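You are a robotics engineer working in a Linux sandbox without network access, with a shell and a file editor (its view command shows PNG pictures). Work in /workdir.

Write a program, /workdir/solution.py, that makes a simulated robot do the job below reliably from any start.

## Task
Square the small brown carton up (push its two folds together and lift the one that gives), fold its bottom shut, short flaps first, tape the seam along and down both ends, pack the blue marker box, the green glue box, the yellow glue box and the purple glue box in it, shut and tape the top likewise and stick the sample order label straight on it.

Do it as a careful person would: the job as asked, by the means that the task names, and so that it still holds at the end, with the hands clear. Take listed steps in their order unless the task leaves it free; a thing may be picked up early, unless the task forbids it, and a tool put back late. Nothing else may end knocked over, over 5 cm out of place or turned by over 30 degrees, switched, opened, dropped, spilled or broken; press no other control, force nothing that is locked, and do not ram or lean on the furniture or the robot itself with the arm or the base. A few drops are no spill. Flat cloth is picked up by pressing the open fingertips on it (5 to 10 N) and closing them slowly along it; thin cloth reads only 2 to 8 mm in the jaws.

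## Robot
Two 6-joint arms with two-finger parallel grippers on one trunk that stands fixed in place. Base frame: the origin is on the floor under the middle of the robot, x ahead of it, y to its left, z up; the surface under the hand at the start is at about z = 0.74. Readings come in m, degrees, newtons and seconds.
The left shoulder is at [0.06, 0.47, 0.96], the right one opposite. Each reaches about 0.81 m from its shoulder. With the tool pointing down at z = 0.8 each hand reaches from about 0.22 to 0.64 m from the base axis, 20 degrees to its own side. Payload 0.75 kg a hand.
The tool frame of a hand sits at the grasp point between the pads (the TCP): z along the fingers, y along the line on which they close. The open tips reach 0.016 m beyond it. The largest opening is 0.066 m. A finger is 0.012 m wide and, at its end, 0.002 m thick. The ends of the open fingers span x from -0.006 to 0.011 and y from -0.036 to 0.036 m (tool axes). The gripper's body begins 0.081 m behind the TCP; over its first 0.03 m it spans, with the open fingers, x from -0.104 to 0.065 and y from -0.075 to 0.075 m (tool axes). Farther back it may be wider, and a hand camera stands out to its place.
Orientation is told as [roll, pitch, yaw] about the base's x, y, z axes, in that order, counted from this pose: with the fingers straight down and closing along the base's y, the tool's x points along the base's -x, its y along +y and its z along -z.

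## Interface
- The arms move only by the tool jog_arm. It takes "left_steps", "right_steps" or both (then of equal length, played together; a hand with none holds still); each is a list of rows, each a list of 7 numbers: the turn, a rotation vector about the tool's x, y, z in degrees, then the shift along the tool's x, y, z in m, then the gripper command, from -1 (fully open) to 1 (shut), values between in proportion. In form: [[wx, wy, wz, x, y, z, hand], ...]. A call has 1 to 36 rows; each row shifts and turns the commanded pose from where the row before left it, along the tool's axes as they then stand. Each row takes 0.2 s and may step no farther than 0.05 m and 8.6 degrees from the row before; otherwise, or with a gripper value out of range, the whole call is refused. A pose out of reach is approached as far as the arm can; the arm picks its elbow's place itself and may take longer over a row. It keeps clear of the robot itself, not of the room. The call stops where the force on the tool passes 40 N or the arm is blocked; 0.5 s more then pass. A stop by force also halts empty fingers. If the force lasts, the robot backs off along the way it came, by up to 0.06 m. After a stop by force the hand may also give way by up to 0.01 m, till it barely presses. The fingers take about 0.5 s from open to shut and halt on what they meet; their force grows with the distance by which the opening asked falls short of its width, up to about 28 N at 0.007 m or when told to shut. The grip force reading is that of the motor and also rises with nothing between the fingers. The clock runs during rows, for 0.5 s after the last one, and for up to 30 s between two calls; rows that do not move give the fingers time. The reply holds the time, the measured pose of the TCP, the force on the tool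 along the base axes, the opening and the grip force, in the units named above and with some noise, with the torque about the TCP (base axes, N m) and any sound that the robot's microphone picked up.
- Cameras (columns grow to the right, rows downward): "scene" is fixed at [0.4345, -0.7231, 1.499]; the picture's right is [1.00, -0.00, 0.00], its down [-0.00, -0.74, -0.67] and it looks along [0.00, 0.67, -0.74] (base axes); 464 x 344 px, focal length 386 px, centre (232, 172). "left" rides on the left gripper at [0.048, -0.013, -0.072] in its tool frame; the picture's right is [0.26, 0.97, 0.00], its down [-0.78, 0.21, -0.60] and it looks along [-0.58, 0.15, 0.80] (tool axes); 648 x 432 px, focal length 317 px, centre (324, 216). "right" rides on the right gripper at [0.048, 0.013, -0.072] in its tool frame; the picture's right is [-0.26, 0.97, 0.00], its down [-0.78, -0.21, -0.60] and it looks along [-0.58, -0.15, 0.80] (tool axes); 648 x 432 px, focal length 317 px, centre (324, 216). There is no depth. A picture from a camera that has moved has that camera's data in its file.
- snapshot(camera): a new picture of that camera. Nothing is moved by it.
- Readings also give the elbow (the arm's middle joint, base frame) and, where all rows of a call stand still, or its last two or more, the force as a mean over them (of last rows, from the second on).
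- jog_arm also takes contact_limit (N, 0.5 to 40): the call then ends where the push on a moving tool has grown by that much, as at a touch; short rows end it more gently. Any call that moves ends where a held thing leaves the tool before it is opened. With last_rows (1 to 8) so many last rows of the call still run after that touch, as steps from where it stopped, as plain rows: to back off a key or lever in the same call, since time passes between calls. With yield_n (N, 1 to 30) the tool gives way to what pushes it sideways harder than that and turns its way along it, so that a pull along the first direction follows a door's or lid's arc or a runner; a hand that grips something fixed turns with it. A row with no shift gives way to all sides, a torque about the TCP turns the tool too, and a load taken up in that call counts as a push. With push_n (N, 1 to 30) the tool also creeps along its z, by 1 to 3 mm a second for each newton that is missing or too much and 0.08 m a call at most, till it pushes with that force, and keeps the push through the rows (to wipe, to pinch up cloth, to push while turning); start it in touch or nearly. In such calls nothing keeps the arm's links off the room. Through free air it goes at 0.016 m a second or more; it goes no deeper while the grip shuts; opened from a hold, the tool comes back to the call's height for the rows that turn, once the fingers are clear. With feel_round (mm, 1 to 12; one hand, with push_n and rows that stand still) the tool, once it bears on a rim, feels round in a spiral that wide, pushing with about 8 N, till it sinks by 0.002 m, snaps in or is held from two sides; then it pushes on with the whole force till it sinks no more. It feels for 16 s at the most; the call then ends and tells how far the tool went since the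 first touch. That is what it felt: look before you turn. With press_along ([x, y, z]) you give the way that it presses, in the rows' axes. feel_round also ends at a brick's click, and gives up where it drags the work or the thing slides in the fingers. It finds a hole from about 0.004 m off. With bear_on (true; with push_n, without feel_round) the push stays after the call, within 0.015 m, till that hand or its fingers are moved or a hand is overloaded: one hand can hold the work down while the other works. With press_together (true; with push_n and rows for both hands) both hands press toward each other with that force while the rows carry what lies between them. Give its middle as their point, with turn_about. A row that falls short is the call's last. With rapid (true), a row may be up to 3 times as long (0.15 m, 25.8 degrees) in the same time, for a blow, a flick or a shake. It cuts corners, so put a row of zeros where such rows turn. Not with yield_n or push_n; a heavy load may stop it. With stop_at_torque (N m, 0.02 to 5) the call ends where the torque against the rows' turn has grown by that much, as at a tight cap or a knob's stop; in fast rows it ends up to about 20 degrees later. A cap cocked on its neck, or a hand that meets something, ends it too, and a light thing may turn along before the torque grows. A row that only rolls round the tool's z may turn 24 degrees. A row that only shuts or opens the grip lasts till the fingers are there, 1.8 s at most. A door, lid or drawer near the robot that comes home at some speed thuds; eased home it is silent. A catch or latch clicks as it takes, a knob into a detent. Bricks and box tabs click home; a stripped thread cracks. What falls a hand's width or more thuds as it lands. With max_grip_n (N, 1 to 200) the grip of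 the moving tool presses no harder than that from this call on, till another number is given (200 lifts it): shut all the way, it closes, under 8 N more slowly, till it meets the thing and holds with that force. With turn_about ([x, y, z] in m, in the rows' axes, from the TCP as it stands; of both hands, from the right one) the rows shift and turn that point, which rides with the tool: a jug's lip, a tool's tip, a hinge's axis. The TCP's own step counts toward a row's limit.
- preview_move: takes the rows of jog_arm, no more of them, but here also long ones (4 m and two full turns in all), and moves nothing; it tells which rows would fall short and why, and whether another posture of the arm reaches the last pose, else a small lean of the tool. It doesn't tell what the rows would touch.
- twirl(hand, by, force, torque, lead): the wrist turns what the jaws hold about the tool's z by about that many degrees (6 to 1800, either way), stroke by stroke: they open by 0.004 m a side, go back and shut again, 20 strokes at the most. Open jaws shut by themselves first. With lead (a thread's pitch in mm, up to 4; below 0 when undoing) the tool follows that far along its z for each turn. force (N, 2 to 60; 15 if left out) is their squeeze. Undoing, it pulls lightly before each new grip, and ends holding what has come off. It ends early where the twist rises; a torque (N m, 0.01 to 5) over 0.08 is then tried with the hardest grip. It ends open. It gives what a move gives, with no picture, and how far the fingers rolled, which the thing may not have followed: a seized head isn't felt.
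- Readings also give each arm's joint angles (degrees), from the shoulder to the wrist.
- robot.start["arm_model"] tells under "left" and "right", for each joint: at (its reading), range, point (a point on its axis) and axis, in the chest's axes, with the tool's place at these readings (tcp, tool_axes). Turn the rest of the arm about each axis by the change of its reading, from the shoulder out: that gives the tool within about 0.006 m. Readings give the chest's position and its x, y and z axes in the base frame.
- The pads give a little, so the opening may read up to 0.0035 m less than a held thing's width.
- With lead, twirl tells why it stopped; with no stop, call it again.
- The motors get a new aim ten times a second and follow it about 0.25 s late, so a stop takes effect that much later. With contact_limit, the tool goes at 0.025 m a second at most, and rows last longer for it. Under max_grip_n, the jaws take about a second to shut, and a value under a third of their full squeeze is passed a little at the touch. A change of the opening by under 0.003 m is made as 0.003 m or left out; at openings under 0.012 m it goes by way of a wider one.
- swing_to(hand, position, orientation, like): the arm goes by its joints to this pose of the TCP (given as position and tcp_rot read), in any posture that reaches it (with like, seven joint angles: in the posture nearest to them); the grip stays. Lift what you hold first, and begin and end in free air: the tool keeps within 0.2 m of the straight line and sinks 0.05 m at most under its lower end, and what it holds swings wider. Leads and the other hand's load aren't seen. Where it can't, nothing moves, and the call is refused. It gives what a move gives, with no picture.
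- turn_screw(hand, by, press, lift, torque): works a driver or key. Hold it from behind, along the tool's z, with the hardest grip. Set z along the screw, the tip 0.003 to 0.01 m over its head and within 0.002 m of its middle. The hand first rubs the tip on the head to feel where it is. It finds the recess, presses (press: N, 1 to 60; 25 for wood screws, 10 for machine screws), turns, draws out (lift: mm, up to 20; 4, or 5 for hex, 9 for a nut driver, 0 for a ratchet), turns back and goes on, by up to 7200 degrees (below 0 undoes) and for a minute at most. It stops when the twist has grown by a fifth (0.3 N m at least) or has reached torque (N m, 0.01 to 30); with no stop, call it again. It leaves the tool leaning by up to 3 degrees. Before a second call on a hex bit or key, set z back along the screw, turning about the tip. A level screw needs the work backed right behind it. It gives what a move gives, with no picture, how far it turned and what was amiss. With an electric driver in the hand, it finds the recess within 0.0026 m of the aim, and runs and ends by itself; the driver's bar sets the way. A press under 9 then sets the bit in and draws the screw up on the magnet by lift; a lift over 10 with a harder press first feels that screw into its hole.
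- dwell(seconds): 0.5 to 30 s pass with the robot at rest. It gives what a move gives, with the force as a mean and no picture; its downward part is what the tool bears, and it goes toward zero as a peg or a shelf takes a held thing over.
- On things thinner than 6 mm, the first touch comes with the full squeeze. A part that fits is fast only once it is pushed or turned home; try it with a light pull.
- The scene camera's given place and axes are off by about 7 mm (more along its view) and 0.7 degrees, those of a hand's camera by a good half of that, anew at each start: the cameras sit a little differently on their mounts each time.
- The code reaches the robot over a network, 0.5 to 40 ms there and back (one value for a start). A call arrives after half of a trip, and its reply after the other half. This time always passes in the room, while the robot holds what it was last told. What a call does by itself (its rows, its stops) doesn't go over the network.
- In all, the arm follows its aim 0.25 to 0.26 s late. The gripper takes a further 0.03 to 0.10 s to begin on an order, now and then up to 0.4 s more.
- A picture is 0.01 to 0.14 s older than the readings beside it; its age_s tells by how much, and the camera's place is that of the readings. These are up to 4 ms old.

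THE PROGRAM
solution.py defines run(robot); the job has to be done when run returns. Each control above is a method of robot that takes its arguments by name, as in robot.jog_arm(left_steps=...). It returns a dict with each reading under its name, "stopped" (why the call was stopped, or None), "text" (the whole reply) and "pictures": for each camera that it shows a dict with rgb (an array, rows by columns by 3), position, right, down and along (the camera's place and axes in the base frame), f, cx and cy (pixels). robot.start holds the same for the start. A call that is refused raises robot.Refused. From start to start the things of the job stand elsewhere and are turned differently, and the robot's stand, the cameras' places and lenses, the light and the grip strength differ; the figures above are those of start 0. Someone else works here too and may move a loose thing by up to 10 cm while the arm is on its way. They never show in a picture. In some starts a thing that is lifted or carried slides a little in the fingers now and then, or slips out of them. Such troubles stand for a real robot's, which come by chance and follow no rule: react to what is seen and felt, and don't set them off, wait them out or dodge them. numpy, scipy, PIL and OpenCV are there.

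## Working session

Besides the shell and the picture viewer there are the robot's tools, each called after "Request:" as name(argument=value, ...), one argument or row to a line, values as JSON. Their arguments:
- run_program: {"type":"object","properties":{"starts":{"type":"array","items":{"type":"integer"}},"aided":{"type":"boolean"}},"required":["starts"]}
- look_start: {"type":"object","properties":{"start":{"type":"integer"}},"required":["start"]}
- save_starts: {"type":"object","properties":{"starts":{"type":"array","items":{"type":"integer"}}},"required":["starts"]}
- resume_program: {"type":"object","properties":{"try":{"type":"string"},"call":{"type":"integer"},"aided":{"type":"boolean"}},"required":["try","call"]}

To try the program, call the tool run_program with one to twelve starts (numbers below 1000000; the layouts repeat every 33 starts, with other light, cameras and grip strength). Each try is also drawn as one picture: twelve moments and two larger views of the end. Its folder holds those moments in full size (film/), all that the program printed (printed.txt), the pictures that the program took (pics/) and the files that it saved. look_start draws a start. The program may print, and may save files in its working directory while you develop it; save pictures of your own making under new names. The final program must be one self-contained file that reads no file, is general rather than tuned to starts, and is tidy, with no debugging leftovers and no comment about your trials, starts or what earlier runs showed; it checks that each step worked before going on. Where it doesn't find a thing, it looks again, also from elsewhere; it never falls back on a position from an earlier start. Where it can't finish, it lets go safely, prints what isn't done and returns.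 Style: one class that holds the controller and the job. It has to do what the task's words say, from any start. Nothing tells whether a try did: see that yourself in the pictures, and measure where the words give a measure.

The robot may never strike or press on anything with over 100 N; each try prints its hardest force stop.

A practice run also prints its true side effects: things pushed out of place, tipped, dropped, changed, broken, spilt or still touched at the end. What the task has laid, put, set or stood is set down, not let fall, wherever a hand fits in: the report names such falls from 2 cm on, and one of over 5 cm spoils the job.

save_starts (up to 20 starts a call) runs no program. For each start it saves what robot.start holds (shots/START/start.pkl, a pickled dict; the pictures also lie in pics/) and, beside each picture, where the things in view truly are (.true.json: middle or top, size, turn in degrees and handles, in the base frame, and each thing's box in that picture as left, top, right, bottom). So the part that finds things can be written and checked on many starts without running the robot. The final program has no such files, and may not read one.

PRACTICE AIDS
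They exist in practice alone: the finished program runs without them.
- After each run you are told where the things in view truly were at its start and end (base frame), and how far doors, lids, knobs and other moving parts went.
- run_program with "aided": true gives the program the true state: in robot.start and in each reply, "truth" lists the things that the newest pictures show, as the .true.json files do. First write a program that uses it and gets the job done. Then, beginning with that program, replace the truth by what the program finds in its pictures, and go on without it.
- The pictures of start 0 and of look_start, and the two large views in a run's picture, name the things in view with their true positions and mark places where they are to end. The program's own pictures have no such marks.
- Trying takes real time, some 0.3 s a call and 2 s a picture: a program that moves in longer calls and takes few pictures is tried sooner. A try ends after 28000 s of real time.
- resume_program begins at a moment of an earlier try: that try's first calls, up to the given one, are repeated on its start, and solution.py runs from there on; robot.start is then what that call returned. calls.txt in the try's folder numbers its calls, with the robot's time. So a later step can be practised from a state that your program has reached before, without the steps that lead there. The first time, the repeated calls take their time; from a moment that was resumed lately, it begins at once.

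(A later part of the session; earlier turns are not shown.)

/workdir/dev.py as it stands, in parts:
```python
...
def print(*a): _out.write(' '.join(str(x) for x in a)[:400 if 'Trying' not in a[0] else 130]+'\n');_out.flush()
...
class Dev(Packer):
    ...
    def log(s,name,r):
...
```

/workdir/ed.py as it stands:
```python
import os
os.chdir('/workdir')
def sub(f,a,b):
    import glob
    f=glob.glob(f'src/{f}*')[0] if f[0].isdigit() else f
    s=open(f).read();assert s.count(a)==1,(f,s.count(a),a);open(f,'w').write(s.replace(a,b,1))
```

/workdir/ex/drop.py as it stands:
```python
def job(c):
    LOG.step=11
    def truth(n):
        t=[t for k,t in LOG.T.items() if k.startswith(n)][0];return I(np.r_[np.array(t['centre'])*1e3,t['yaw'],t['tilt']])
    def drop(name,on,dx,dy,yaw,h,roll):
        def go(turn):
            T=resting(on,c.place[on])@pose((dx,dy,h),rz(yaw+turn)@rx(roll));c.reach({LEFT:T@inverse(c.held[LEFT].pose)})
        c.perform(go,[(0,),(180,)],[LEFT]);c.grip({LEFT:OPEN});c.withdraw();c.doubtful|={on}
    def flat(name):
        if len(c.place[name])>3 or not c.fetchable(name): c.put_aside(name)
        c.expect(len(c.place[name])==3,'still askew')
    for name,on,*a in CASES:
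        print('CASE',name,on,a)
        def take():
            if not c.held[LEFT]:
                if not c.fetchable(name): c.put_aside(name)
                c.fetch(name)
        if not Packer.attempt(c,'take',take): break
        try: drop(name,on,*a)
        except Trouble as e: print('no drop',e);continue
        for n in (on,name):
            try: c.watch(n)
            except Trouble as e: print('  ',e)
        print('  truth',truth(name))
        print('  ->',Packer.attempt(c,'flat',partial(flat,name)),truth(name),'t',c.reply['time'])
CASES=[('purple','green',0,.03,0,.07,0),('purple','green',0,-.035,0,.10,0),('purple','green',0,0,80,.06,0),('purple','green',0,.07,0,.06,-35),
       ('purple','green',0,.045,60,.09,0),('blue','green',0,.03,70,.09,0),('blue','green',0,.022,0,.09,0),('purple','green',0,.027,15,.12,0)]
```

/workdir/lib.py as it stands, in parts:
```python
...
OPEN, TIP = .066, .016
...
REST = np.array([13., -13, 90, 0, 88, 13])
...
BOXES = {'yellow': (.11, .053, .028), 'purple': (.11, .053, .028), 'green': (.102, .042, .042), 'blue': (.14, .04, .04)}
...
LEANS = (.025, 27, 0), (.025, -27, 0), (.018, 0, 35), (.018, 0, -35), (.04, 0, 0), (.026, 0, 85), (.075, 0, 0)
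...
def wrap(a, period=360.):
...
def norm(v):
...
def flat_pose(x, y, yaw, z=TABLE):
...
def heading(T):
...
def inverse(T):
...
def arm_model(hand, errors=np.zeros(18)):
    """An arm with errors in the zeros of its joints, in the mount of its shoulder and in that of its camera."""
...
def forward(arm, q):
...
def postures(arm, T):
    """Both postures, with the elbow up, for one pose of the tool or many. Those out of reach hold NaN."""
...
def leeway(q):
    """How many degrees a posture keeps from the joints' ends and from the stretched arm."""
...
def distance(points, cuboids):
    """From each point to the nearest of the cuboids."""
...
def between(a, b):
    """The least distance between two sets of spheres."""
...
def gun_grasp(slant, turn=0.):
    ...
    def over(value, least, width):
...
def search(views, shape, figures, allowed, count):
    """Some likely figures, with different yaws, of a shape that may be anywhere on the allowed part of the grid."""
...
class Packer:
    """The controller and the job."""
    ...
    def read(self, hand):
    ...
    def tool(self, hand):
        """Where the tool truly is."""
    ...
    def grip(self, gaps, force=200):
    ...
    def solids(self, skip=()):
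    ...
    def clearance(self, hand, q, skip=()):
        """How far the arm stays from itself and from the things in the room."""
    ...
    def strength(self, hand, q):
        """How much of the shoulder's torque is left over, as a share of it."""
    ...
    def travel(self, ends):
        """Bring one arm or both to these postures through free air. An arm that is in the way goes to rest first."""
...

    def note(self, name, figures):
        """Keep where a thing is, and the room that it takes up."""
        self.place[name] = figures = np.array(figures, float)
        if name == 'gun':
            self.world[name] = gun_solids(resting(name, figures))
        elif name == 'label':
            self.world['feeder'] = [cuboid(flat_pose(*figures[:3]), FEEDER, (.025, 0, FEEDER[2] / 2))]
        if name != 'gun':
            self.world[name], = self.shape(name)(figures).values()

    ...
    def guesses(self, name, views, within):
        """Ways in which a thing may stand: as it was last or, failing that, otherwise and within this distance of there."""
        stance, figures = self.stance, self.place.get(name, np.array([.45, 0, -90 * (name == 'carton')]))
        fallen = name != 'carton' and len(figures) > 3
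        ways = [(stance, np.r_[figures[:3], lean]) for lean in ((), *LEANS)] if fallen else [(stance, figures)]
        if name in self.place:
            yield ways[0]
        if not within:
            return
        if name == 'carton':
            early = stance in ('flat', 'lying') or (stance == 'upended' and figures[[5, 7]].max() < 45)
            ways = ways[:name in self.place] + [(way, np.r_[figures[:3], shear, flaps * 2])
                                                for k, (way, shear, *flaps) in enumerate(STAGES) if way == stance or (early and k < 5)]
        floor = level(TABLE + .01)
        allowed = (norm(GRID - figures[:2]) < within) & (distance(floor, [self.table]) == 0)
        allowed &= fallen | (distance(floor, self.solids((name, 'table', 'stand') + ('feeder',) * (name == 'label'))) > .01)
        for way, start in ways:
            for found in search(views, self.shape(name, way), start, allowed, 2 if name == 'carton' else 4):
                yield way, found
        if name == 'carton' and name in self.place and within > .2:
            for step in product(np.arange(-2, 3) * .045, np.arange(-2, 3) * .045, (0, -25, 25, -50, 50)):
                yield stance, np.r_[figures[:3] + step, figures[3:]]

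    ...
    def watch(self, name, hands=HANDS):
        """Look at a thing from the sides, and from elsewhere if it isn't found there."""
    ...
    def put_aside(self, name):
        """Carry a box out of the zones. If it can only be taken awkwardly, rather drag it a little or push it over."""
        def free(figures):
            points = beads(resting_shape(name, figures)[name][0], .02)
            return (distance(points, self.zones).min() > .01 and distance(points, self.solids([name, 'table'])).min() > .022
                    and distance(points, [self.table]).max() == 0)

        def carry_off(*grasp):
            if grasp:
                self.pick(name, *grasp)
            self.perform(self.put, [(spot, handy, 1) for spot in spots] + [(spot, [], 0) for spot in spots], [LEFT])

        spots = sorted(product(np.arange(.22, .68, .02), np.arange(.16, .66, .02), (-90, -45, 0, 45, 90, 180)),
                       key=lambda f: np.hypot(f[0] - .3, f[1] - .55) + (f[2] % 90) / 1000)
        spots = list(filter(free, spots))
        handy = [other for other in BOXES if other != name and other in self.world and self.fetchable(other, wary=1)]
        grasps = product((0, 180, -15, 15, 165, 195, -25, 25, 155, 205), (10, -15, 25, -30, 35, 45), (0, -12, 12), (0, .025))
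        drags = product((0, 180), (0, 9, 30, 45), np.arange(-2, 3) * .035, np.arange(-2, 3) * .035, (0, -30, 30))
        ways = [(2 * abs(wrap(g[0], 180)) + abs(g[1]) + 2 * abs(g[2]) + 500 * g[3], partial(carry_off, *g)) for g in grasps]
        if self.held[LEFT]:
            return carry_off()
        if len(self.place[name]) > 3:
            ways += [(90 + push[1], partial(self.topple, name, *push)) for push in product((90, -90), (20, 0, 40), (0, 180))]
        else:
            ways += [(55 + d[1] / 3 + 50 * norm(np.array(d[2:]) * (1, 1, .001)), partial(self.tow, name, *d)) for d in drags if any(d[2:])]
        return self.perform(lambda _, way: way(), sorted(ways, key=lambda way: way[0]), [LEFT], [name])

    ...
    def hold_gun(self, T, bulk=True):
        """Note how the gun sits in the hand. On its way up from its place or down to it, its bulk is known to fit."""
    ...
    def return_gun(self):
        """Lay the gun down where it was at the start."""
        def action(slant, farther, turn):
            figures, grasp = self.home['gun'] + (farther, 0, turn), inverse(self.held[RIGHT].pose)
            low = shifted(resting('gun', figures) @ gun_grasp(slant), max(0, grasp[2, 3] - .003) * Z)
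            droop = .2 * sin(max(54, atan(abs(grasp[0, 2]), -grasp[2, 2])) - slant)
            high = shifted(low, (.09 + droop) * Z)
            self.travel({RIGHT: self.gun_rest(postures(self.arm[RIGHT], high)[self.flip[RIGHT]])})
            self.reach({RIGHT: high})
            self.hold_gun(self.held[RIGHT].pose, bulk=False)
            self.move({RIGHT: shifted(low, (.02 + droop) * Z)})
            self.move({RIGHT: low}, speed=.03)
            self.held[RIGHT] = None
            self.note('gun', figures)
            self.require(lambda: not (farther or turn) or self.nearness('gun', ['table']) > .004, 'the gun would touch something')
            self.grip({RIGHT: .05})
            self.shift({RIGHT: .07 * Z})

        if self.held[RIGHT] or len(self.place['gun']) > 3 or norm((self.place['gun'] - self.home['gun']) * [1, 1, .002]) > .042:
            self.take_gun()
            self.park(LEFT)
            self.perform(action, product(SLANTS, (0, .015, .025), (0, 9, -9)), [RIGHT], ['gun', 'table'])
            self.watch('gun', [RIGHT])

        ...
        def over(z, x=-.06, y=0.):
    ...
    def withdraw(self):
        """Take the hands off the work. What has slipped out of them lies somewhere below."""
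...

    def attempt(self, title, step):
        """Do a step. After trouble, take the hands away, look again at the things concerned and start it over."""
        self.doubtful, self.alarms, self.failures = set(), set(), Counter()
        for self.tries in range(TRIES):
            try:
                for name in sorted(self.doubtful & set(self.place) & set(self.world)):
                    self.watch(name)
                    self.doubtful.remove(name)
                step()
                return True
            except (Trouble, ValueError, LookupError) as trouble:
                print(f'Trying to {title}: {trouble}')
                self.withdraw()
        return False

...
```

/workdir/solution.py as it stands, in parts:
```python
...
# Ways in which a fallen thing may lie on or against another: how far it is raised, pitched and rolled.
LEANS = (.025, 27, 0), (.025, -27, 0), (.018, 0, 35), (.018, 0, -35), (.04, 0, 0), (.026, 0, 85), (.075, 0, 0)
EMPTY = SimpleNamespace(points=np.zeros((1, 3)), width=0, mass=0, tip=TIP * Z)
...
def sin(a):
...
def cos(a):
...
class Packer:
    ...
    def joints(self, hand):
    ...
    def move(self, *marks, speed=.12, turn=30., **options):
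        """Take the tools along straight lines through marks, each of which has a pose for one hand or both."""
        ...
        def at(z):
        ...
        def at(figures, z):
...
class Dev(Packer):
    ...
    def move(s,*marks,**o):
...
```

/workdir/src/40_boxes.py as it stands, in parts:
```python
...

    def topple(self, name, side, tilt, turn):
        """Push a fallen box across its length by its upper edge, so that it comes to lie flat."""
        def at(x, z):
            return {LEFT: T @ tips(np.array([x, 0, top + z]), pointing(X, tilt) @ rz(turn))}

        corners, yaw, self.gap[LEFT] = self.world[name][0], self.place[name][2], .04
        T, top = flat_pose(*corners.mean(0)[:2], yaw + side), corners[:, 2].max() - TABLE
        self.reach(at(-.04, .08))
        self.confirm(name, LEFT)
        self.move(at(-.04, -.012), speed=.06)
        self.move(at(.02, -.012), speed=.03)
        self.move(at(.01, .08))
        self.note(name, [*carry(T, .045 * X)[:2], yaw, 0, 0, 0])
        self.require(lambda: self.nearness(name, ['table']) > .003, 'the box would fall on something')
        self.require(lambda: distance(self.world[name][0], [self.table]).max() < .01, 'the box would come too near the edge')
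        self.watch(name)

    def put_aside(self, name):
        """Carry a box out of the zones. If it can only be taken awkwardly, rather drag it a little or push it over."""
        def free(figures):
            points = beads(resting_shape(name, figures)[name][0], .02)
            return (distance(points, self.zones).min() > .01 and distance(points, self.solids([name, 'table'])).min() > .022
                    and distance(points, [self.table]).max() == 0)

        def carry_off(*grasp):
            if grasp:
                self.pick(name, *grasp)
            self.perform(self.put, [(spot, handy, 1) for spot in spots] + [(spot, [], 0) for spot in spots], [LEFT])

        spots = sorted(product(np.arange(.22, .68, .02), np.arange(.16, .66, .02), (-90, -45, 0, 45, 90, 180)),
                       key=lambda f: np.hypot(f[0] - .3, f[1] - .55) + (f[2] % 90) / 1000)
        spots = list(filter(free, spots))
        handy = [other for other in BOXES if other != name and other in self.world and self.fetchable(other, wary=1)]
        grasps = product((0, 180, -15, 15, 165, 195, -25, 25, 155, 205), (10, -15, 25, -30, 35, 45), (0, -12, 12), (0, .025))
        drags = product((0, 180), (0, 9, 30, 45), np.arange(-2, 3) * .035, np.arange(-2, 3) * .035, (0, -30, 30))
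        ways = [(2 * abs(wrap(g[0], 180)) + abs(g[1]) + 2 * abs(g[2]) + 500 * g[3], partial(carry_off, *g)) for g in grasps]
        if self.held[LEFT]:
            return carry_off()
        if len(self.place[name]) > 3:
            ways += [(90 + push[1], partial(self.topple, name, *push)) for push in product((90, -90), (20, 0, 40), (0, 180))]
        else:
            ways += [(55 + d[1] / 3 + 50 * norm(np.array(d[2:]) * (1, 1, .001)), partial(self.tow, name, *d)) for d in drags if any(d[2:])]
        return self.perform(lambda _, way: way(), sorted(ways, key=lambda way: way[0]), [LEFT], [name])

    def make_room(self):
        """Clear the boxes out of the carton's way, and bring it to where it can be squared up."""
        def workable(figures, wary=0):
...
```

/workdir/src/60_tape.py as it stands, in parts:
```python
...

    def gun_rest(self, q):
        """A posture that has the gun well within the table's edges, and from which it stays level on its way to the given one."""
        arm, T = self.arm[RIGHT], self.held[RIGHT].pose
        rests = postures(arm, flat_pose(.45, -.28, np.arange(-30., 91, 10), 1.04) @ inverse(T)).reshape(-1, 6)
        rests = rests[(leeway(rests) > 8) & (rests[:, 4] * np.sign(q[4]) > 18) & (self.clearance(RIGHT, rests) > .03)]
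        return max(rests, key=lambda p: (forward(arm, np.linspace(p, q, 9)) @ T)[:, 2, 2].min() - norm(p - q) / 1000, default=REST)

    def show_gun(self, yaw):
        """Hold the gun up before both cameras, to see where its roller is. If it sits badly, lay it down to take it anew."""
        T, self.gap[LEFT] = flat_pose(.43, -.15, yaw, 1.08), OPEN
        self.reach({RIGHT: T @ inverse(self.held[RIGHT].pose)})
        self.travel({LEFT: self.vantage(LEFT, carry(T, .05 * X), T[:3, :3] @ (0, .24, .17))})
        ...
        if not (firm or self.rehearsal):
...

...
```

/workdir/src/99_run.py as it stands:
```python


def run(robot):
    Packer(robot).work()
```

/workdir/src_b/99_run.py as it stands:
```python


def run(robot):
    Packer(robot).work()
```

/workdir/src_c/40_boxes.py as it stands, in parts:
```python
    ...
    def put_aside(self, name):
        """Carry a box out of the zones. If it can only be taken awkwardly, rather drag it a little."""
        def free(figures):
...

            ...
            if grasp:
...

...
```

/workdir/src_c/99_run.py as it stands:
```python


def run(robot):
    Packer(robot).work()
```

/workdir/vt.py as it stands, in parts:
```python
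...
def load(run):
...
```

```bash
cd /workdir; python3 - <<'E'
from ed import *
sub('80','''    def attempt(self, title, step):
        """Do a step. After trouble, take the hands away, look again at the things concerned and start it over."""
''','''    def review(self):
        """Look again at the things that may have moved, first at what has fallen. A box that lies askew is set down flat."""
        for name in sorted(self.doubtful & set(self.place) & set(self.world), key=lambda name: (not self.askew(name), name)):
            self.watch(name)
            self.doubtful.remove(name)
            if name in BOXES and self.askew(name):
                self.put_aside(name)

    def attempt(self, title, step):
        """Do a step. After trouble, take the hands away, look again at the things concerned and start it over."""
''')
sub('80','''                for name in sorted(self.doubtful & set(self.place) & set(self.world)):
                    self.watch(name)
                    self.doubtful.remove(name)
''','''                self.review()
''')
sub('30','''    def note(self, name, figures):''','''    def askew(self, name):
        return name != 'carton' and len(self.place.get(name, ())) > 3

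    def note(self, name, figures):''')
sub('30','''        fallen = name != 'carton' and len(figures) > 3
        ways = [(stance, np.r_[figures[:3], lean]) for lean in ((), *LEANS)] if fallen else [(stance, figures)]
''','''        ways = [(stance, np.r_[figures[:3], lean]) for lean in ((), *LEANS)] if self.askew(name) else [(stance, figures)]
''')
sub('30','''        allowed &= fallen | (distance(floor, self.solids((name, 'table', 'stand') + ('feeder',) * (name == 'label'))) > .01)
''','''        if not self.askew(name):
            allowed &= distance(floor, self.solids((name, 'table', 'stand') + ('feeder',) * (name == 'label'))) > .01
''')
sub('40','''        if len(self.place[name]) > 3:
''','''        if self.askew(name):
''')
sub('60','''len(self.place['gun']) > 3 or''','''self.askew('gun') or''')
s=open('ex/drop.py').read()
s=s.replace("""        for n in (on,name):
            try: c.watch(n)
            except Trouble as e: print('  ',e)
        print('  truth',truth(name))
        print('  ->',Packer.attempt(c,'flat',partial(flat,name)),truth(name),'t',c.reply['time'])
""","""        try: c.review();print('  ->',truth(name),'t',c.reply['time'])
        except Trouble as e: print('  ',e);c.withdraw()
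    for share in .45,.75:
        print('GUN',share)
        if not Packer.attempt(c,'take',c.take_gun): break
        q=c.goal[RIGHT];c.travel({RIGHT:q+share*(c.held[RIGHT].rest-q)});print(c.tool(RIGHT)@c.held[RIGHT].pose);c.grip({RIGHT:OPEN});c.withdraw()
        try: c.review();print(truth('blue tape'));c.return_gun();print('  ->',truth('blue tape'),c.home['gun'])
        except Trouble as e: print('  ',e,truth('blue tape'));break
""")
s=s[:s.index('CASES=')]+"CASES=[('purple','green',0,-.09,0,.095,80),('purple','green',0,-.07,0,.09,-70)]\n"
open('ex/drop.py','w').write(s)
E
python3 mk.py dev from=157_start623:10 ex=ex/drop.py tries=3
```

```text
resume /workdir/runs/157_start623 call 282
```

Request:
resume_program(
  try="157_start623",
  call=282,
  aided=true,
)

```text
start 623: the program ran to its end; ended at 678 s after 78 calls; force stops 0; side effects: none; picture: runs/161_start623/film.png
truly, at the start (base frame, m): small brown carton middle [0.332, 0.063, 0.742], turned -96.0 degrees; blue marker box middle [0.45, 0.273, 0.76], turned -3.0 degrees; small brown carton inside top [0.287, 0.068, 0.828], turned -96.0 degrees; green glue box middle [0.478, 0.408, 0.761], turned -78.0 degrees; yellow glue box middle [0.25, 0.265, 0.754], turned -106.0 degrees; purple glue box middle [0.356, 0.404, 0.754], turned 13.0 degrees; sample order label middle [0.505, -0.288, 0.815], turned -80.0 degrees; small brown carton back wall middle [0.315, -0.106, 0.752], turned to 178.0 degrees (shut 90.0, open 0.0); small brown carton front top flap middle [0.425, 0.054, 0.742], turned to 0.0 degrees (shut 90.0, open 0.0); small brown carton left wall middle [0.335, 0.098, 0.749], turned to 2.0 degrees (shut 90.0, open 0.0); small brown carton back top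 flap middle [0.408, -0.115, 0.752], turned to 0.0 degrees (shut 90.0, open 0.0); small brown carton left top flap middle [0.425, 0.089, 0.749], turned to 0.0 degrees (shut 90.0, open 0.0); small brown carton back bottom flap middle [0.221, -0.096, 0.752], turned to 0.0 degrees (shut 90.0, open 0.0); small brown carton left bottom flap middle [0.246, 0.108, 0.749], turned to 0.0 degrees (shut 90.0, open 0.0); leaflet middle [0.691, 0.072, 0.873], turned -89.0 degrees; label feeder middle [0.53, -0.284, 0.777], turned -80.0 degrees
truly, at the end (base frame, m): small brown carton middle [0.314, 0.041, 0.792], turned 162.0 degrees; blue marker box middle [0.38, 0.537, 0.76], turned -91.0 degrees; green glue box middle [0.478, 0.408, 0.761], turned -78.0 degrees; yellow glue box middle [0.46, 0.561, 0.754], turned -90.0 degrees; purple glue box middle [0.388, 0.382, 0.754], turned -57.0 degrees; sample order label middle [0.505, -0.288, 0.815], turned -80.0 degrees; small brown carton left top flap middle [0.469, 0.082, 0.879], turned to -20.9 degrees (shut 90.0, open 0.0); small brown carton front top flap middle [0.309, 0.027, 0.884], turned to -20.0 degrees (shut 90.0, open 0.0); small brown carton left wall middle [0.455, 0.086, 0.792], turned to 88.5 degrees (shut 90.0, open 0.0); leaflet middle [0.691, 0.072, 0.873], turned -89.0 degrees; small brown carton back top flap middle [0.369, 0.222, 0.884], turned to -20.3 degrees (shut 90.0, open 0.0); blue tape gun middle [0.385, -0.092, 0.767], turned 16.0 degrees; small brown carton left bottom flap middle [0.414, 0.098, 0.753], turned to 100.0 degrees (shut 90.0, open 0.0); small brown carton back wall middle [0.364, 0.207, 0.792], turned to 91.5 degrees (shut 90.0, open 0.0); label feeder middle [0.53, -0.284, 0.777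], turned -80.0 degrees; small brown carton right top flap middle [0.209, 0.167, 0.88], turned to -19.7 degrees (shut 90.0, open 0.0)
truly, parts that move: small brown carton back wall turns from 90 (shut) to 0 (open) degrees: 178 at the start, 91.5 to 178 on the way, 91.5 at the end; small brown carton front top flap turns from 90 (shut) to 0 (open) degrees: 0 at the start, -20 to 0 on the way, -20 at the end; small brown carton left wall turns from 90 (shut) to 0 (open) degrees: 2 at the start, 2 to 88.5 on the way, 88.5 at the end; small brown carton back top flap turns from 90 (shut) to 0 (open) degrees: 0 at the start, -20.6 to 0 on the way, -20.3 at the end; small brown carton left top flap turns from 90 (shut) to 0 (open) degrees: 0 at the start, -20.9 to 0 on the way, -20.9 at the end; small brown carton back bottom flap turns from 90 (shut) to 0 (open) degrees: 0 at the start, 0 to 90.6 on the way, 90.6 at the end; small brown carton left bottom flap turns from 90 (shut) to 0 (open) degrees: 0 at the start, 0 to 100.1 on the way, 100 at the end; small brown carton right top flap turns from 90 (shut) to 0 (open) degrees: -20.1 at the start, -20.1 to -19.7 on the way, -19.7 at the end
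```

```bash
cd /workdir; cut -c1-150 runs/161_start623/out.txt | grep -v "conf\|inspect\|do go"
```

```text
CASE purple green [0, -0.09, 0, 0.095, 80]
  do pick [0, 22, 0] [0]
no drop the arms cannot get at it
CASE purple green [0, -0.07, 0, 0.09, -70]
  see 307 purple  (388,382,-58) moved(-20,-11,20) err(0,0,-1) 0.99 99
  see 312 green  (477,408,-78) moved(0,0,0) err(-1,0,0) 0.96 87
  -> (388,382,754,-57,0) t 576.7
GUN 0.45
  do action [50, 0] [0]
[[ 0.979  0.079 -0.188  0.522]
 [-0.063  0.994  0.091 -0.375]
 [ 0.194 -0.077  0.978  0.982]
 [ 0.     0.     0.     1.   ]]
  see 335 gun  (516,-436,1) moved(-7,-62,5) err(1,3,0) 0.87 255
(515,-439,769,1,0)
  -> (515,-439,769,1,0) [ 0.482 -0.428  0.535]
GUN 0.75
  do action [50, 9] [0]
[[ 0.716 -0.695 -0.064  0.483]
 [ 0.688  0.718 -0.106 -0.291]
 [ 0.119  0.032  0.992  1.022]
 [ 0.     0.     0.     1.   ]]
    346 heard: thud
  see 352 gun NOT (483,-289,44,0,0,0) moved(0,0,0) err(98,-197,28) 0.34 50 0.32 74 upright 33
  see 356 gun NOT (483,-289,44,0,0,0) moved(0,0,0) err(98,-197,28) 0.40 117 0.38 108 upright 33
  see 360 gun NOT (483,-289,44,0,0,0) moved(0,0,0) err(98,-197,28) 0.42 215 0.41 206 upright 33
   the gun is not to be seen (385,-92,767,16,176)
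time 677.5 calls 360
```

```bash
cd /workdir; python3 mk.py lib; cat > t_gs6.py <<'E'
import sys,glob,pickle,re,lib,os
from lib import *
np.set_printoptions(precision=0,suppress=True,linewidth=220)
G=inverse(gun_grasp(54));arm=arm_model(RIGHT)
seen=set()
for f in sorted(glob.glob('runs/1[45][0-9]_start*/log.pkl')):
    lay=int(re.search(r'start(\d+)',f)[1])%33
    if lay in seen: continue
    L=pickle.load(open(f,'rb'))
    if 8 not in L['states'] or 6 not in L['states']: continue
    seen.add(lay)
    S=pickle.loads(L['states'][6][1]);c=Packer.__new__(Packer);c.__dict__=S;c.hold_gun(G);del c.world['gun'];arm=c.arm[RIGHT]
    C=[x for x in L['calls'] if L['states'][6][0]<x[0]<=L['states'][8][0]]
    held=[x for x in C if .018<x[2]['right_finger_gap']<.026 and x[2]['right_grasp_force']>15]
    q=held[1][3][RIGHT];T=forward(arm,q)@G
    P=np.array([flat_pose(T[0,3]+dx,T[1,3]+dy,heading(T)+a,1.04) for dx,dy,a in product((0,-.04),(0,.04),range(-40,41,10))])
    r=postures(arm,P@inverse(G)).reshape(-1,6)
    r=r[(leeway(r)>8)&(r[:,4]*np.sign(q[4])>14)&(c.clearance(RIGHT,r)>.03)&(c.strength(RIGHT,r)>0)]
    if not len(r): print(lay,q,'none');continue
    lv=lambda p:(forward(arm,np.linspace(p,q,9))@G)[:,2,2].min()
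    b=max(r,key=lambda p:lv(p)-norm(p-q)/1000);W=forward(arm,np.linspace(b,q,9))@G
    print(lay,q,b,'%.2f'%lv(b),(W[0,:3,3]-T[:3,3])*1e3,'%.0f'%wrap(heading(W[0])-heading(T)),'ydev',(W[:,1,3]-T[1,3]).min()*1e3//1,(W[:,1,3]-T[1,3]).max()*1e3//1)
E
python3 t_gs6.py
```

```text
9 [ -9. -23. 143.  21.  37. 134.] [-10. -48. 148.  31.  32. 138.] 0.90 [  0.   0. 128.] -10 ydev 0.0 0.0
10 [-30.   8. 142. 125.  26.  35.] [-36. -11. 123.  62.  48.  93.] 0.99 [  0.  40. 181.] 20 ydev 0.0 41.0
11 [-32.  16. 129.  90.  39.  49.] [-30.  -4. 115.  61.  56.  88.] 1.00 [  0.  40. 181.] 10 ydev 0.0 40.0
12 [-19.   7. 144. 123.  26.  31.] [-23. -12. 124.  59.  48.  91.] 0.99 [  0.  40. 181.] 20 ydev 0.0 43.0
13 [ -7.   6. 145. 141.  23.  27.] [-13. -13. 125.  58.  42. 102.] 0.99 [  0.  40. 181.] 20 ydev 0.0 50.0
14 [-51.   9. 142.  89.  44.  41.] [-55. -10. 122.  62.  70.  77.] 1.00 [  0.   0. 181.] 10 ydev -7.0 0.0
16 [-49.   6. 144.  78.  50.  37.] [-52. -12. 123.  54.  77.  72.] 1.00 [  0.   0. 181.] 10 ydev -7.0 0.0
0 [-37. -11. 139.  44.  40.  94.] [-43. -33. 140.  55.  47.  99.] 0.94 [  0.   0. 142.] -10 ydev -5.0 0.0
1 [-31.   5. 147. 132.  28.  29.] [-37. -17. 129.  60.  48.  96.] 0.99 [  0.  40. 181.] 20 ydev 0.0 42.0
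2 [   8.  -20.  148.  -34.   24. -123.] [  19.  -41.  145.  -41.   31. -123.] 0.94 [  0.  40. 142.] 10 ydev 0.0 40.0
4 [-44.  -4. 143.  67.  40.  65.] [-50. -22. 133.  59.  61.  86.] 0.98 [  0.   0. 161.] 0 ydev -7.0 0.0
6 [-32.   5. 147. 107.  36.  35.] [-38. -16. 127.  59.  56.  87.] 1.00 [  0.   0. 181.] 10 ydev 0.0 4.0
7 [  8. -20. 128.   3.  58. 164.] [ 15. -45. 146.   9.  25. 166.] 0.77 [ 0. 40. 98.] -0 ydev 0.0 40.0
8 [ -6.   6. 145. 141.  24.  21.] [-12. -14. 126.  56.  41.  98.] 0.99 [  0.  40. 181.] 20 ydev 0.0 51.0
17 [-19.   8. 143. 123.  28.  31.] [-23. -11. 123.  59.  49.  90.] 0.99 [  0.  40. 181.] 20 ydev 0.0 42.0
18 [-20.  16. 129. 150.  17.  24.] [-29.  -9. 121.  58.  38. 103.] 0.99 [-40.  40. 181.] 20 ydev 0.0 44.0
20 [  17.  -21.  141.  -17.   34. -151.] [  27.  -39.  143.  -36.   28. -138.] 0.90 [  0.  40. 128.] 10 ydev 0.0 40.0
21 [-36. -15. 137.  36.  46.  99.] [-38. -40. 145.  58.  46.  99.] 0.90 [  0.  40. 128.] -10 ydev 0.0 40.0
23 [-17.  -0. 155. 142.  29.  16.] [-24. -25. 135.  53.  45.  98.] 0.99 [  0.  40. 181.] 20 ydev 0.0 51.0
24 [-24. -20. 129.   9.  60. 134.] [-16. -56. 151.  19.  33. 155.] 0.77 [ 0. 40. 98.] -20 ydev 0.0 40.0
25 [-34.   8. 142. 103.  35.  42.] [-40. -11. 123.  57.  56.  91.] 1.00 [  0.   0. 181.] 10 ydev -1.0 3.0
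26 [-19.  12. 135. 133.  22.  30.] [-24.  -6. 117.  62.  43.  94.] 0.99 [  0.  40. 181.] 20 ydev 0.0 43.0
27 [-53.   8. 142.  84.  48.  38.] [-56. -10. 122.  61.  73.  73.] 1.00 [  0.   0. 181.] 10 ydev -8.0 0.0
19 [   7.   22.  119. -145.   13.  -30.] [ 20.  -0. 111. -62.  40. -99.] 0.99 [-40.  -0. 181.] -20 ydev -14.0 0.0
15 [-17.  15. 130. 125.  22.  38.] [-24.  -8. 120.  59.  45.  95.] 0.99 [-40.  40. 181.] 20 ydev 0.0 42.0
22 [  3. -22. 149.  25.  24. 145.] [ -3. -42. 145.  38.  33. 135.] 0.94 [  0.   0. 142.] -0 ydev -2.0 0.0
28 [-21. -21. 129.   6.  60. 158.] [-25. -51. 149.  24.  32. 151.] 0.77 [ 0. -0. 98.] -10 ydev -1.0 5.0
29 [   5.    3.  150. -168.   23.   -6.] [  25.  -22.  133.  -53.   34. -108.] 0.98 [  0.  40. 181.] -10 ydev -13.0 40.0
30 [-26.   2. 152. 126.  32.  26.] [-30. -19. 131.  65.  54.  85.] 0.99 [  0.  40. 181.] 20 ydev 0.0 42.0
31 [-17. -22. 137.  13.  46. 143.] [-22. -47. 148.  35.  32. 133.] 0.85 [  0.   0. 115.] -10 ydev 0.0 3.0
32 [-23.   6. 145. 105.  33.  39.] [-29. -14. 126.  56.  52.  92.] 1.00 [  0.   0. 181.] 10 ydev 0.0 7.0
3 [-25. -21. 136.  20.  48. 134.] [-15. -49. 149.  26.  30. 148.] 0.85 [  0.  40. 115.] -10 ydev 0.0 40.0
5 [-21.   7. 144. 114.  33.  35.] [-27. -14. 126.  61.  51.  90.] 1.00 [  0.   0. 181.] 10 ydev 0.0 9.0
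```

```bash
cd /workdir; python3 - <<'E'
from ed import *
s=open('src/60_tape.py').read()
a=s.index('    def gun_rest');b=s.index('    def show_gun')
s=s[:a]+'''    def gun_rest(self, q):
        """A posture that has the gun level and high over where the given one has it, and keeps it level on the way between."""
        arm, T = self.arm[RIGHT], self.held[RIGHT].pose
        low = forward(arm, q) @ T
        places = [flat_pose(*low[:2, 3] + (x, y), heading(low) + turn, 1.04)
                  for x, y, turn in product((-.04, 0, .04), (0, .04), range(-30, 31, 10))]
        rests = postures(arm, np.array(places) @ inverse(T)).reshape(-1, 6)
        rests = rests[(leeway(rests) > 8) & (rests[:, 4] * np.sign(q[4]) > 18) & (self.clearance(RIGHT, rests) > .03)]
        return max(rests, key=lambda p: (forward(arm, np.linspace(p, q, 9)) @ T)[:, 2, 2].min() - norm(p - q) / 1000, default=REST)

'''+s[b:]
open('src/60_tape.py','w').write(s)
s=open('ex/drop.py').read()
s=s[:s.index('CASES=')]+"CASES=[('purple','green',0,-.09,0,.085,-88),('purple','green',0,-.09,0,.085,-80)]\n"
s=s.replace('.45,.75','.6,')
open('ex/drop.py','w').write(s)
E
python3 mk.py dev from=157_start623:10 ex=ex/drop.py tries=3; (OMP_NUM_THREADS=1 python3 t_gs5.py 24 7 > /tmp/gs5.txt 2>&1 &)
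```

```text
resume /workdir/runs/157_start623 call 282
```

Request:
resume_program(
  try="157_start623",
  call=282,
  aided=true,
)

```text
start 623: the program ran to its end; ended at 608 s after 35 calls; force stops 0; side effects: sample gun on the floor; sample colour is still touched; picture: runs/162_start623/film.png
truly, at the start (base frame, m): small brown carton middle [0.332, 0.063, 0.742], turned -96.0 degrees; blue marker box middle [0.45, 0.273, 0.76], turned -3.0 degrees; small brown carton inside top [0.287, 0.068, 0.828], turned -96.0 degrees; green glue box middle [0.478, 0.408, 0.761], turned -78.0 degrees; yellow glue box middle [0.25, 0.265, 0.754], turned -106.0 degrees; purple glue box middle [0.356, 0.404, 0.754], turned 13.0 degrees; sample order label middle [0.505, -0.288, 0.815], turned -80.0 degrees; small brown carton back wall middle [0.315, -0.106, 0.752], turned to 178.0 degrees (shut 90.0, open 0.0); small brown carton front top flap middle [0.425, 0.054, 0.742], turned to 0.0 degrees (shut 90.0, open 0.0); small brown carton left wall middle [0.335, 0.098, 0.749], turned to 2.0 degrees (shut 90.0, open 0.0); small brown carton back top flap middle [0.408, -0.115, 0.752], turned to 0.0 degrees (shut 90.0, open 0.0); small brown carton left top flap middle [0.425, 0.089, 0.749], turned to 0.0 degrees (shut 90.0, open 0.0); small brown carton back bottom flap middle [0.221, -0.096, 0.752], turned to 0.0 degrees (shut 90.0, open 0.0); small brown carton left bottom flap middle [0.246, 0.108, 0.749], turned to 0.0 degrees (shut 90.0, open 0.0); leaflet middle [0.691, 0.072, 0.873], turned -89.0 degrees; label feeder middle [0.53, -0.284, 0.777], turned -80.0 degrees
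truly, at the end (base frame, m): small brown carton middle [0.345, -0.051, 0.792], turned 154.0 degrees; blue marker box middle [0.38, 0.537, 0.76], turned -91.0 degrees; green glue box middle [0.478, 0.408, 0.761], turned -78.0 degrees; yellow glue box middle [0.46, 0.561, 0.754], turned -90.0 degrees; purple glue box middle [0.387, 0.395, 1.134], turned -4.0 degrees; sample order label middle [0.505, -0.288, 0.815], turned -80.0 degrees; small brown carton back top flap middle [0.423, 0.121, 0.883], turned to -20.6 degrees (shut 90.0, open 0.0); small brown carton right top flap middle [0.257, 0.087, 0.88], turned to -20.1 degrees (shut 90.0, open 0.0)
truly, parts that move: small brown carton back wall turns from 90 (shut) to 0 (open) degrees: 178 at the start, 91.7 to 178 on the way, 91.7 at the end; small brown carton front top flap turns from 90 (shut) to 0 (open) degrees: 0 at the start, -20 to 0 on the way, -20 at the end; small brown carton left wall turns from 90 (shut) to 0 (open) degrees: 2 at the start, 2 to 88.3 on the way, 88.3 at the end; small brown carton back top flap turns from 90 (shut) to 0 (open) degrees: 0 at the start, -20.6 to 0 on the way, -20.6 at the end; small brown carton left top flap turns from 90 (shut) to 0 (open) degrees: 0 at the start, -20.9 to 0 on the way, -20.9 at the end; small brown carton back bottom flap turns from 90 (shut) to 0 (open) degrees: 0 at the start, 0 to 90.6 on the way, 90.6 at the end; small brown carton left bottom flap turns from 90 (shut) to 0 (open) degrees: 0 at the start, 0 to 100.1 on the way, 100.1 at the end; small brown carton right top flap turns from 90 (shut) to 0 (open) degrees: -20.1 at the start, -20.1 to -20.1 on the way, -20.1 at the end
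```

```bash
cd /workdir; cut -c1-150 runs/162_start623/out.txt | grep -v "inspect\|do go"; cat /tmp/gs5.txt
```

```text
CASE purple green [0, -0.09, 0, 0.085, -88]
  do pick [0, 22, 0] [0]
  conf 285 purple (-4,3,1) 64 0
  conf 288 purple (0,2,1) 101 0
no drop the arms cannot get at it
CASE purple green [0, -0.09, 0, 0.085, -80]
no drop the arms cannot get at it
GUN 0.6
  do action [50, 0] [0]
  conf 294 gun (-1,0,0) 244 43
  conf 298 gun (1,1,0) 218 49
[[ 0.941  0.308 -0.141  0.549]
 [-0.292  0.948  0.125 -0.458]
 [ 0.172 -0.076  0.982  0.999]
 [ 0.     0.     0.     1.   ]]
    305 heard: thud, thud
  see 313 gun NOT (549,-458,-18,0,0,0) moved(0,0,0) err(63,-28,-16) 0.00 0 0.00 0 upright 33
  see 315 gun NOT (549,-458,-18,0,0,0) moved(0,0,0) err(63,-28,-16) 0.00 0 0.00 0 upright 33
  see 317 gun NOT (549,-458,-18,0,0,0) moved(0,0,0) err(63,-28,-16) 0.11 14 0.02 4 upright 33
   the gun is not to be seen (486,-430,769,-2,0)
time 608.2 calls 317
24
    [-49. -15. 126.  57.  74.  75.] minzz 100 at [ 396. -525.  859.] minq5 47
    [  53.  -12.  116.  -47.   37. -118.] minzz 32 at [ 380. -468.  933.] minq5 37
    [ 37.  10.  86. -11.  41. -80.] minzz 49 at [ 565. -175. 1047.] minq5 37
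    [ 33.  25.  68.  16.  52. -47.] minzz -0 at [ 560. -118.  979.] minq5 41
    [ 44. -13. 106.  -7.  77.  48.] minzz -0 at [ 150. -113. 1120.] minq5 77
    [ -2. -13. 117.  25.  76.  60.] minzz 41 at [ 281. -275. 1004.] minq5 76
    [-49. -15. 126.  57.  74.  75.] minzz 83 at [ 321. -355.  983.] minq5 74
    [-46.   3. 147.  81.  48.  41.] minzz 100 at [ 396. -525.  869.] minq5 48
7
    [  15.  -36.  142.  -28.   23. -146.] minzz 85 at [ 389. -404.  925.] minq5 23
    [  53.  -12.  116.  -47.   37. -118.] minzz 100 at [ 450. -286. 1062.] minq5 23
    [ 35.   7.  90.  -6.  43. -70.] minzz 35 at [ 545. -197. 1033.] minq5 37
    [ 33.  25.  68.  16.  52. -47.] minzz -0 at [ 560. -118.  979.] minq5 43
    [  15.  -36.  142.  -28.   23. -146.] minzz -0 at [ 150. -113. 1120.] minq5 23
    [  20.  -35.  142.  -20.   21. -156.] minzz 100 at [ 427. -380. 1040.] minq5 21
    [  13.  -21.  127.   -3.   60. -166.] minzz 77 at [ 383. -396.  952.] minq5 21
```

```bash
cd /workdir; python3 - <<'E'
from ed import *
s=open('src/40_boxes.py').read()
a=s.index('    def topple');b=s.index('    def put_aside')
s=s[:a]+s[b:]
open('src/40_boxes.py','w').write(s)
sub('40',' rather drag it a little or push it over.',' rather drag it a little.')
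sub('40','''        if self.held[LEFT]:
            return carry_off()
        if self.askew(name):
            ways += [(90 + push[1], partial(self.topple, name, *push)) for push in product((90, -90), (20, 0, 40), (0, 180))]
        else:
            ways += [(55 + d[1] / 3 + 50 * norm(np.array(d[2:]) * (1, 1, .001)), partial(self.tow, name, *d)) for d in drags if any(d[2:])]
''','''        ways += [(55 + d[1] / 3 + 50 * norm(np.array(d[2:]) * (1, 1, .001)), partial(self.tow, name, *d))
                 for d in drags if any(d[2:]) and not self.askew(name)]
        if self.held[LEFT]:
            return carry_off()
''')
sub('00',', (.026, 0, 85), (.075, 0, 0)',', (.075, 0, 0)')
E
diff -r src_c src; python3 mk.py lib; python3 t_629.py | head -3; python3 mk.py final; python3 -m pyflakes solution.py 2>/dev/null; awk 'length>140' solution.py | wc -l; cp solution.py final_c.py; rm -rf src_d; cp -r src src_d
```

```text
diff -r src_c/00_head.py src/00_head.py
57a58,59
> # Ways in which a fallen thing may lie on or against another: how far it is raised, pitched and rolled.
> LEANS = (.025, 27, 0), (.025, -27, 0), (.018, 0, 35), (.018, 0, -35), (.04, 0, 0), (.075, 0, 0)
diff -r src_c/06_solid.py src/06_solid.py
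54c54,56
<     return flat_pose(*figures, {'gun': TABLE + .029, 'label': FEEDER_TOP}.get(name, TABLE))
---
>     """A thing that has fallen may lie askew. Three more figures then tell how far it is raised, pitched and rolled."""
>     lift, pitch, roll = figures[3:] if len(figures) > 3 else (0, 0, 0)
>     return flat_pose(*figures[:3], {'gun': TABLE + .029, 'label': FEEDER_TOP}.get(name, TABLE) + lift) @ pose(R=ry(pitch) @ rx(roll))
diff -r src_c/30_see.py src/30_see.py
7,8c7,11
<     def spread(self, name, stance=None):
<         return np.array([.03, .03, 15] + LOOSENESS[stance or self.stance] * (name == 'carton'))
---
>     def spread(self, name, figures, stance=None):
>         return np.array([.03, .03, 15] + (LOOSENESS[stance or self.stance] if name == 'carton' else [.02, 20, 25]))[:len(figures)]
> 
>     def askew(self, name):
>         return name != 'carton' and len(self.place.get(name, ())) > 3
16c19
<             self.world['feeder'] = [cuboid(flat_pose(*figures), FEEDER, (.025, 0, FEEDER[2] / 2))]
---
>             self.world['feeder'] = [cuboid(flat_pose(*figures[:3]), FEEDER, (.025, 0, FEEDER[2] / 2))]
46a50
>         ways = [(stance, np.r_[figures[:3], lean]) for lean in ((), *LEANS)] if self.askew(name) else [(stance, figures)]
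48c52
<             yield stance, figures
---
>             yield ways[0]
51d54
<         ways = [(stance, figures)]
58c61,62
<         allowed &= distance(floor, self.solids((name, 'table', 'stand') + ('feeder',) * (name == 'label'))) > .01
---
>         if not self.askew(name):
>             allowed &= distance(floor, self.solids((name, 'table', 'stand') + ('feeder',) * (name == 'label'))) > .01
70,72c74,77
<             found = fit(views, self.shape(name, stance), figures, self.spread(name, stance))
<             if found.share > least and found.count > 25:
<                 fits.append((found, stance))
---
>             found = fit(views, self.shape(name, stance), figures, self.spread(name, figures, stance))
>             askew = name != 'carton' and len(figures) > 3
>             if found.share > max(least, .75 * askew) and found.count > 25:
>                 fits.append((found.count * found.share ** 2 * (1 - .25 * askew), found, stance))
76c81
<             found, self.stance = max(fits, key=lambda f: f[0].count * f[0].share ** 2)
---
>             _, found, self.stance = max(fits, key=lambda f: f[0])
100c105
<         view, spread = self.picture(camera), self.spread(name)
---
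>         view, spread = self.picture(camera), self.spread(name, self.place[name])
diff -r src_c/40_boxes.py src/40_boxes.py
7c7
<             box = flat_pose(*self.place[name][:2], self.place[name][2] + turn, TABLE + z + max(0, .025 + .033 * sin(abs(roll)) - size[2]))
---
>             box = resting(name, self.place[name]) @ pose((z + max(0, .025 + .033 * sin(abs(roll)) - size[2])) * Z, rz(turn))
92c92,93
<         ways += [(55 + d[1] / 3 + 50 * norm(np.array(d[2:]) * (1, 1, .001)), partial(self.tow, name, *d)) for d in drags if any(d[2:])]
---
>         ways += [(55 + d[1] / 3 + 50 * norm(np.array(d[2:]) * (1, 1, .001)), partial(self.tow, name, *d))
>                  for d in drags if any(d[2:]) and not self.askew(name)]
diff -r src_c/60_tape.py src/60_tape.py
35c35
<         """A posture that has the gun well within the table's edges, and from which it stays level on its way to the given one."""
---
>         """A posture that has the gun level and high over where the given one has it, and keeps it level on the way between."""
37c37,40
<         rests = postures(arm, flat_pose(.45, -.28, np.arange(-30., 91, 10), 1.04) @ inverse(T)).reshape(-1, 6)
---
>         low = forward(arm, q) @ T
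>         places = [flat_pose(*low[:2, 3] + (x, y), heading(low) + turn, 1.04)
>                   for x, y, turn in product((-.04, 0, .04), (0, .04), range(-30, 31, 10))]
>         rests = postures(arm, np.array(places) @ inverse(T)).reshape(-1, 6)
69c72
<         if self.held[RIGHT] or norm((self.place['gun'] - self.home['gun']) * [1, 1, .002]) > .042:
---
>         if self.held[RIGHT] or self.askew('gun') or norm((self.place['gun'] - self.home['gun']) * [1, 1, .002]) > .042:
diff -r src_c/70_label.py src/70_label.py
7c7
<             T = flat_pose(*self.place['label'], FEEDER_TOP - .001)
---
>             T = shifted(resting('label', self.place['label']), -.001 * Z)
diff -r src_c/80_job.py src/80_job.py
31c31
<                 self.note(held.name, [*T[:2, 3], heading(T)])
---
>                 self.note(held.name, [*T[:2, 3], heading(T), 0, 0, 0])
41a42,49
>     def review(self):
>         """Look again at the things that may have moved, first at what has fallen. A box that lies askew is set down flat."""
>         for name in sorted(self.doubtful & set(self.place) & set(self.world), key=lambda name: (not self.askew(name), name)):
>             self.watch(name)
>             self.doubtful.remove(name)
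>             if name in BOXES and self.askew(name):
>                 self.put_aside(name)
> 
47,49c55
<                 for name in sorted(self.doubtful & set(self.place) & set(self.world)):
<                     self.watch(name)
<                     self.doubtful.remove(name)
---
>                 self.review()
['left', 'right']
True [  0.397   0.507 119.138   0.029  33.47    1.999] [0.394 0.514 0.781] 0.18618083000183105
   [  0.396   0.501 114.966] 0.55 48
2
```

```bash
cd /workdir; cmp solution.py final_c.py && echo same; awk 'length>140{print FILENAME": "FNR": "length}' solution.py; wc solution.py; awk 'length>140' solution.py; grep -n "open(\|import " solution.py
```

```text
same
solution.py: 795: 141
solution.py: 1594: 143
  2021  12853 104601 solution.py
        """Take the arms to these postures by their joints. Where the wrist bends over to its other side, they pause while it is straight."""
            self.move(at(-.05, .06), *(at(.055 * sin(a) - .004 * cos(a), .055 * cos(a) + .004 * sin(a)) for a in (-15, 0, 20, 40, 60, 80, 95)),
2:from collections import Counter
3:from contextlib import suppress
4:from functools import partial
5:from itertools import combinations, product
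6:from types import SimpleNamespace
8:import cv2
9:import numpy as np
10:from scipy.optimize import least_squares
11:from scipy.sparse import csgraph
12:from scipy.spatial.transform import Rotation
```

```bash
cd /workdir; grep -n "Take the arms to these postures" src/*; grep -n "self.move(at(-.05, .06)" src/*; sed -n 1590,1598p solution.py; sed -n 793,798p solution.py; cat ed.py
```

```text
src/10_motion.py:164:        """Take the arms to these postures by their joints. Where the wrist bends over to its other side, they pause while it is straight."""
src/50_carton.py:199:            self.move(at(-.05, .06), *(at(.055 * sin(a) - .004 * cos(a), .055 * cos(a) + .004 * sin(a)) for a in (-15, 0, 20, 40, 60, 80, 95)),

            self.gap = {h: OPEN for h in HANDS}
            self.reach(at(-.05, .1))
            self.confirm('carton')
            self.move(at(-.05, .06), *(at(.055 * sin(a) - .004 * cos(a), .055 * cos(a) + .004 * sin(a)) for a in (-15, 0, 20, 40, 60, 80, 95)),
                      at(.05, -.022), speed=.06)
            self.expect(all(self.tool(h)[2, 3] < self.target(h)[2, 3] + .015 for h in HANDS), 'a short flap is not folded in')
            self.insist(at(.005, -.022, .008), gaps={h: 0 for h in HANDS}, speed=.02, max_grip_n=200)
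            self.call('dwell', seconds=3)

    def sweep(self, ends):
        """Take the arms to these postures by their joints. Where the wrist bends over to its other side, they pause while it is straight."""
        paths = {h: [self.goal[h]] for h in ends}
        for hand, end in ends.items():
            path, start, stops = paths[hand], self.goal[hand], [end]
import os
os.chdir('/workdir')
def sub(f,a,b):
    import glob
    f=glob.glob(f'src/{f}*')[0] if f[0].isdigit() else f
    s=open(f).read();assert s.count(a)==1,(f,s.count(a),a);open(f,'w').write(s.replace(a,b,1))
```

```bash
cd /workdir; python3 - <<'E'
from ed import *
sub('10', '"""Take the arms to these postures by their joints. Where the wrist bends over to its other side, they pause while it is straight."""', '"""Take the arms to these postures by their joints. Where a wrist bends to its other side, they pause while it is straight."""')
sub('50', '''            self.move(at(-.05, .06), *(at(.055 * sin(a) - .004 * cos(a), .055 * cos(a) + .004 * sin(a)) for a in (-15, 0, 20, 40, 60, 80, 95)),
                      at(.05, -.022), speed=.06)
''', '''            bow = [at(.055 * sin(a) - .004 * cos(a), .055 * cos(a) + .004 * sin(a)) for a in (-15, 0, 20, 40, 60, 80, 95)]
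            self.move(at(-.05, .06), *bow, at(.05, -.022), speed=.06)
''')
E
python3 mk.py final; diff solution.py final_c.py; grep -n "\bbow\b" solution.py; python3 -m py_compile solution.py && cp solution.py final_d.py; python3 -m pyflakes solution.py 2>&1 | head
```

```text
795c795
<         """Take the arms to these postures by their joints. Where a wrist bends to its other side, they pause while it is straight."""
---
>         """Take the arms to these postures by their joints. Where the wrist bends over to its other side, they pause while it is straight."""
1594,1595c1594,1595
<             bow = [at(.055 * sin(a) - .004 * cos(a), .055 * cos(a) + .004 * sin(a)) for a in (-15, 0, 20, 40, 60, 80, 95)]
<             self.move(at(-.05, .06), *bow, at(.05, -.022), speed=.06)
---
>             self.move(at(-.05, .06), *(at(.055 * sin(a) - .004 * cos(a), .055 * cos(a) + .004 * sin(a)) for a in (-15, 0, 20, 40, 60, 80, 95)),
>                       at(.05, -.022), speed=.06)
1594:            bow = [at(.055 * sin(a) - .004 * cos(a), .055 * cos(a) + .004 * sin(a)) for a in (-15, 0, 20, 40, 60, 80, 95)]
1595:            self.move(at(-.05, .06), *bow, at(.05, -.022), speed=.06)
python3.13: No module named pyflakes
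```

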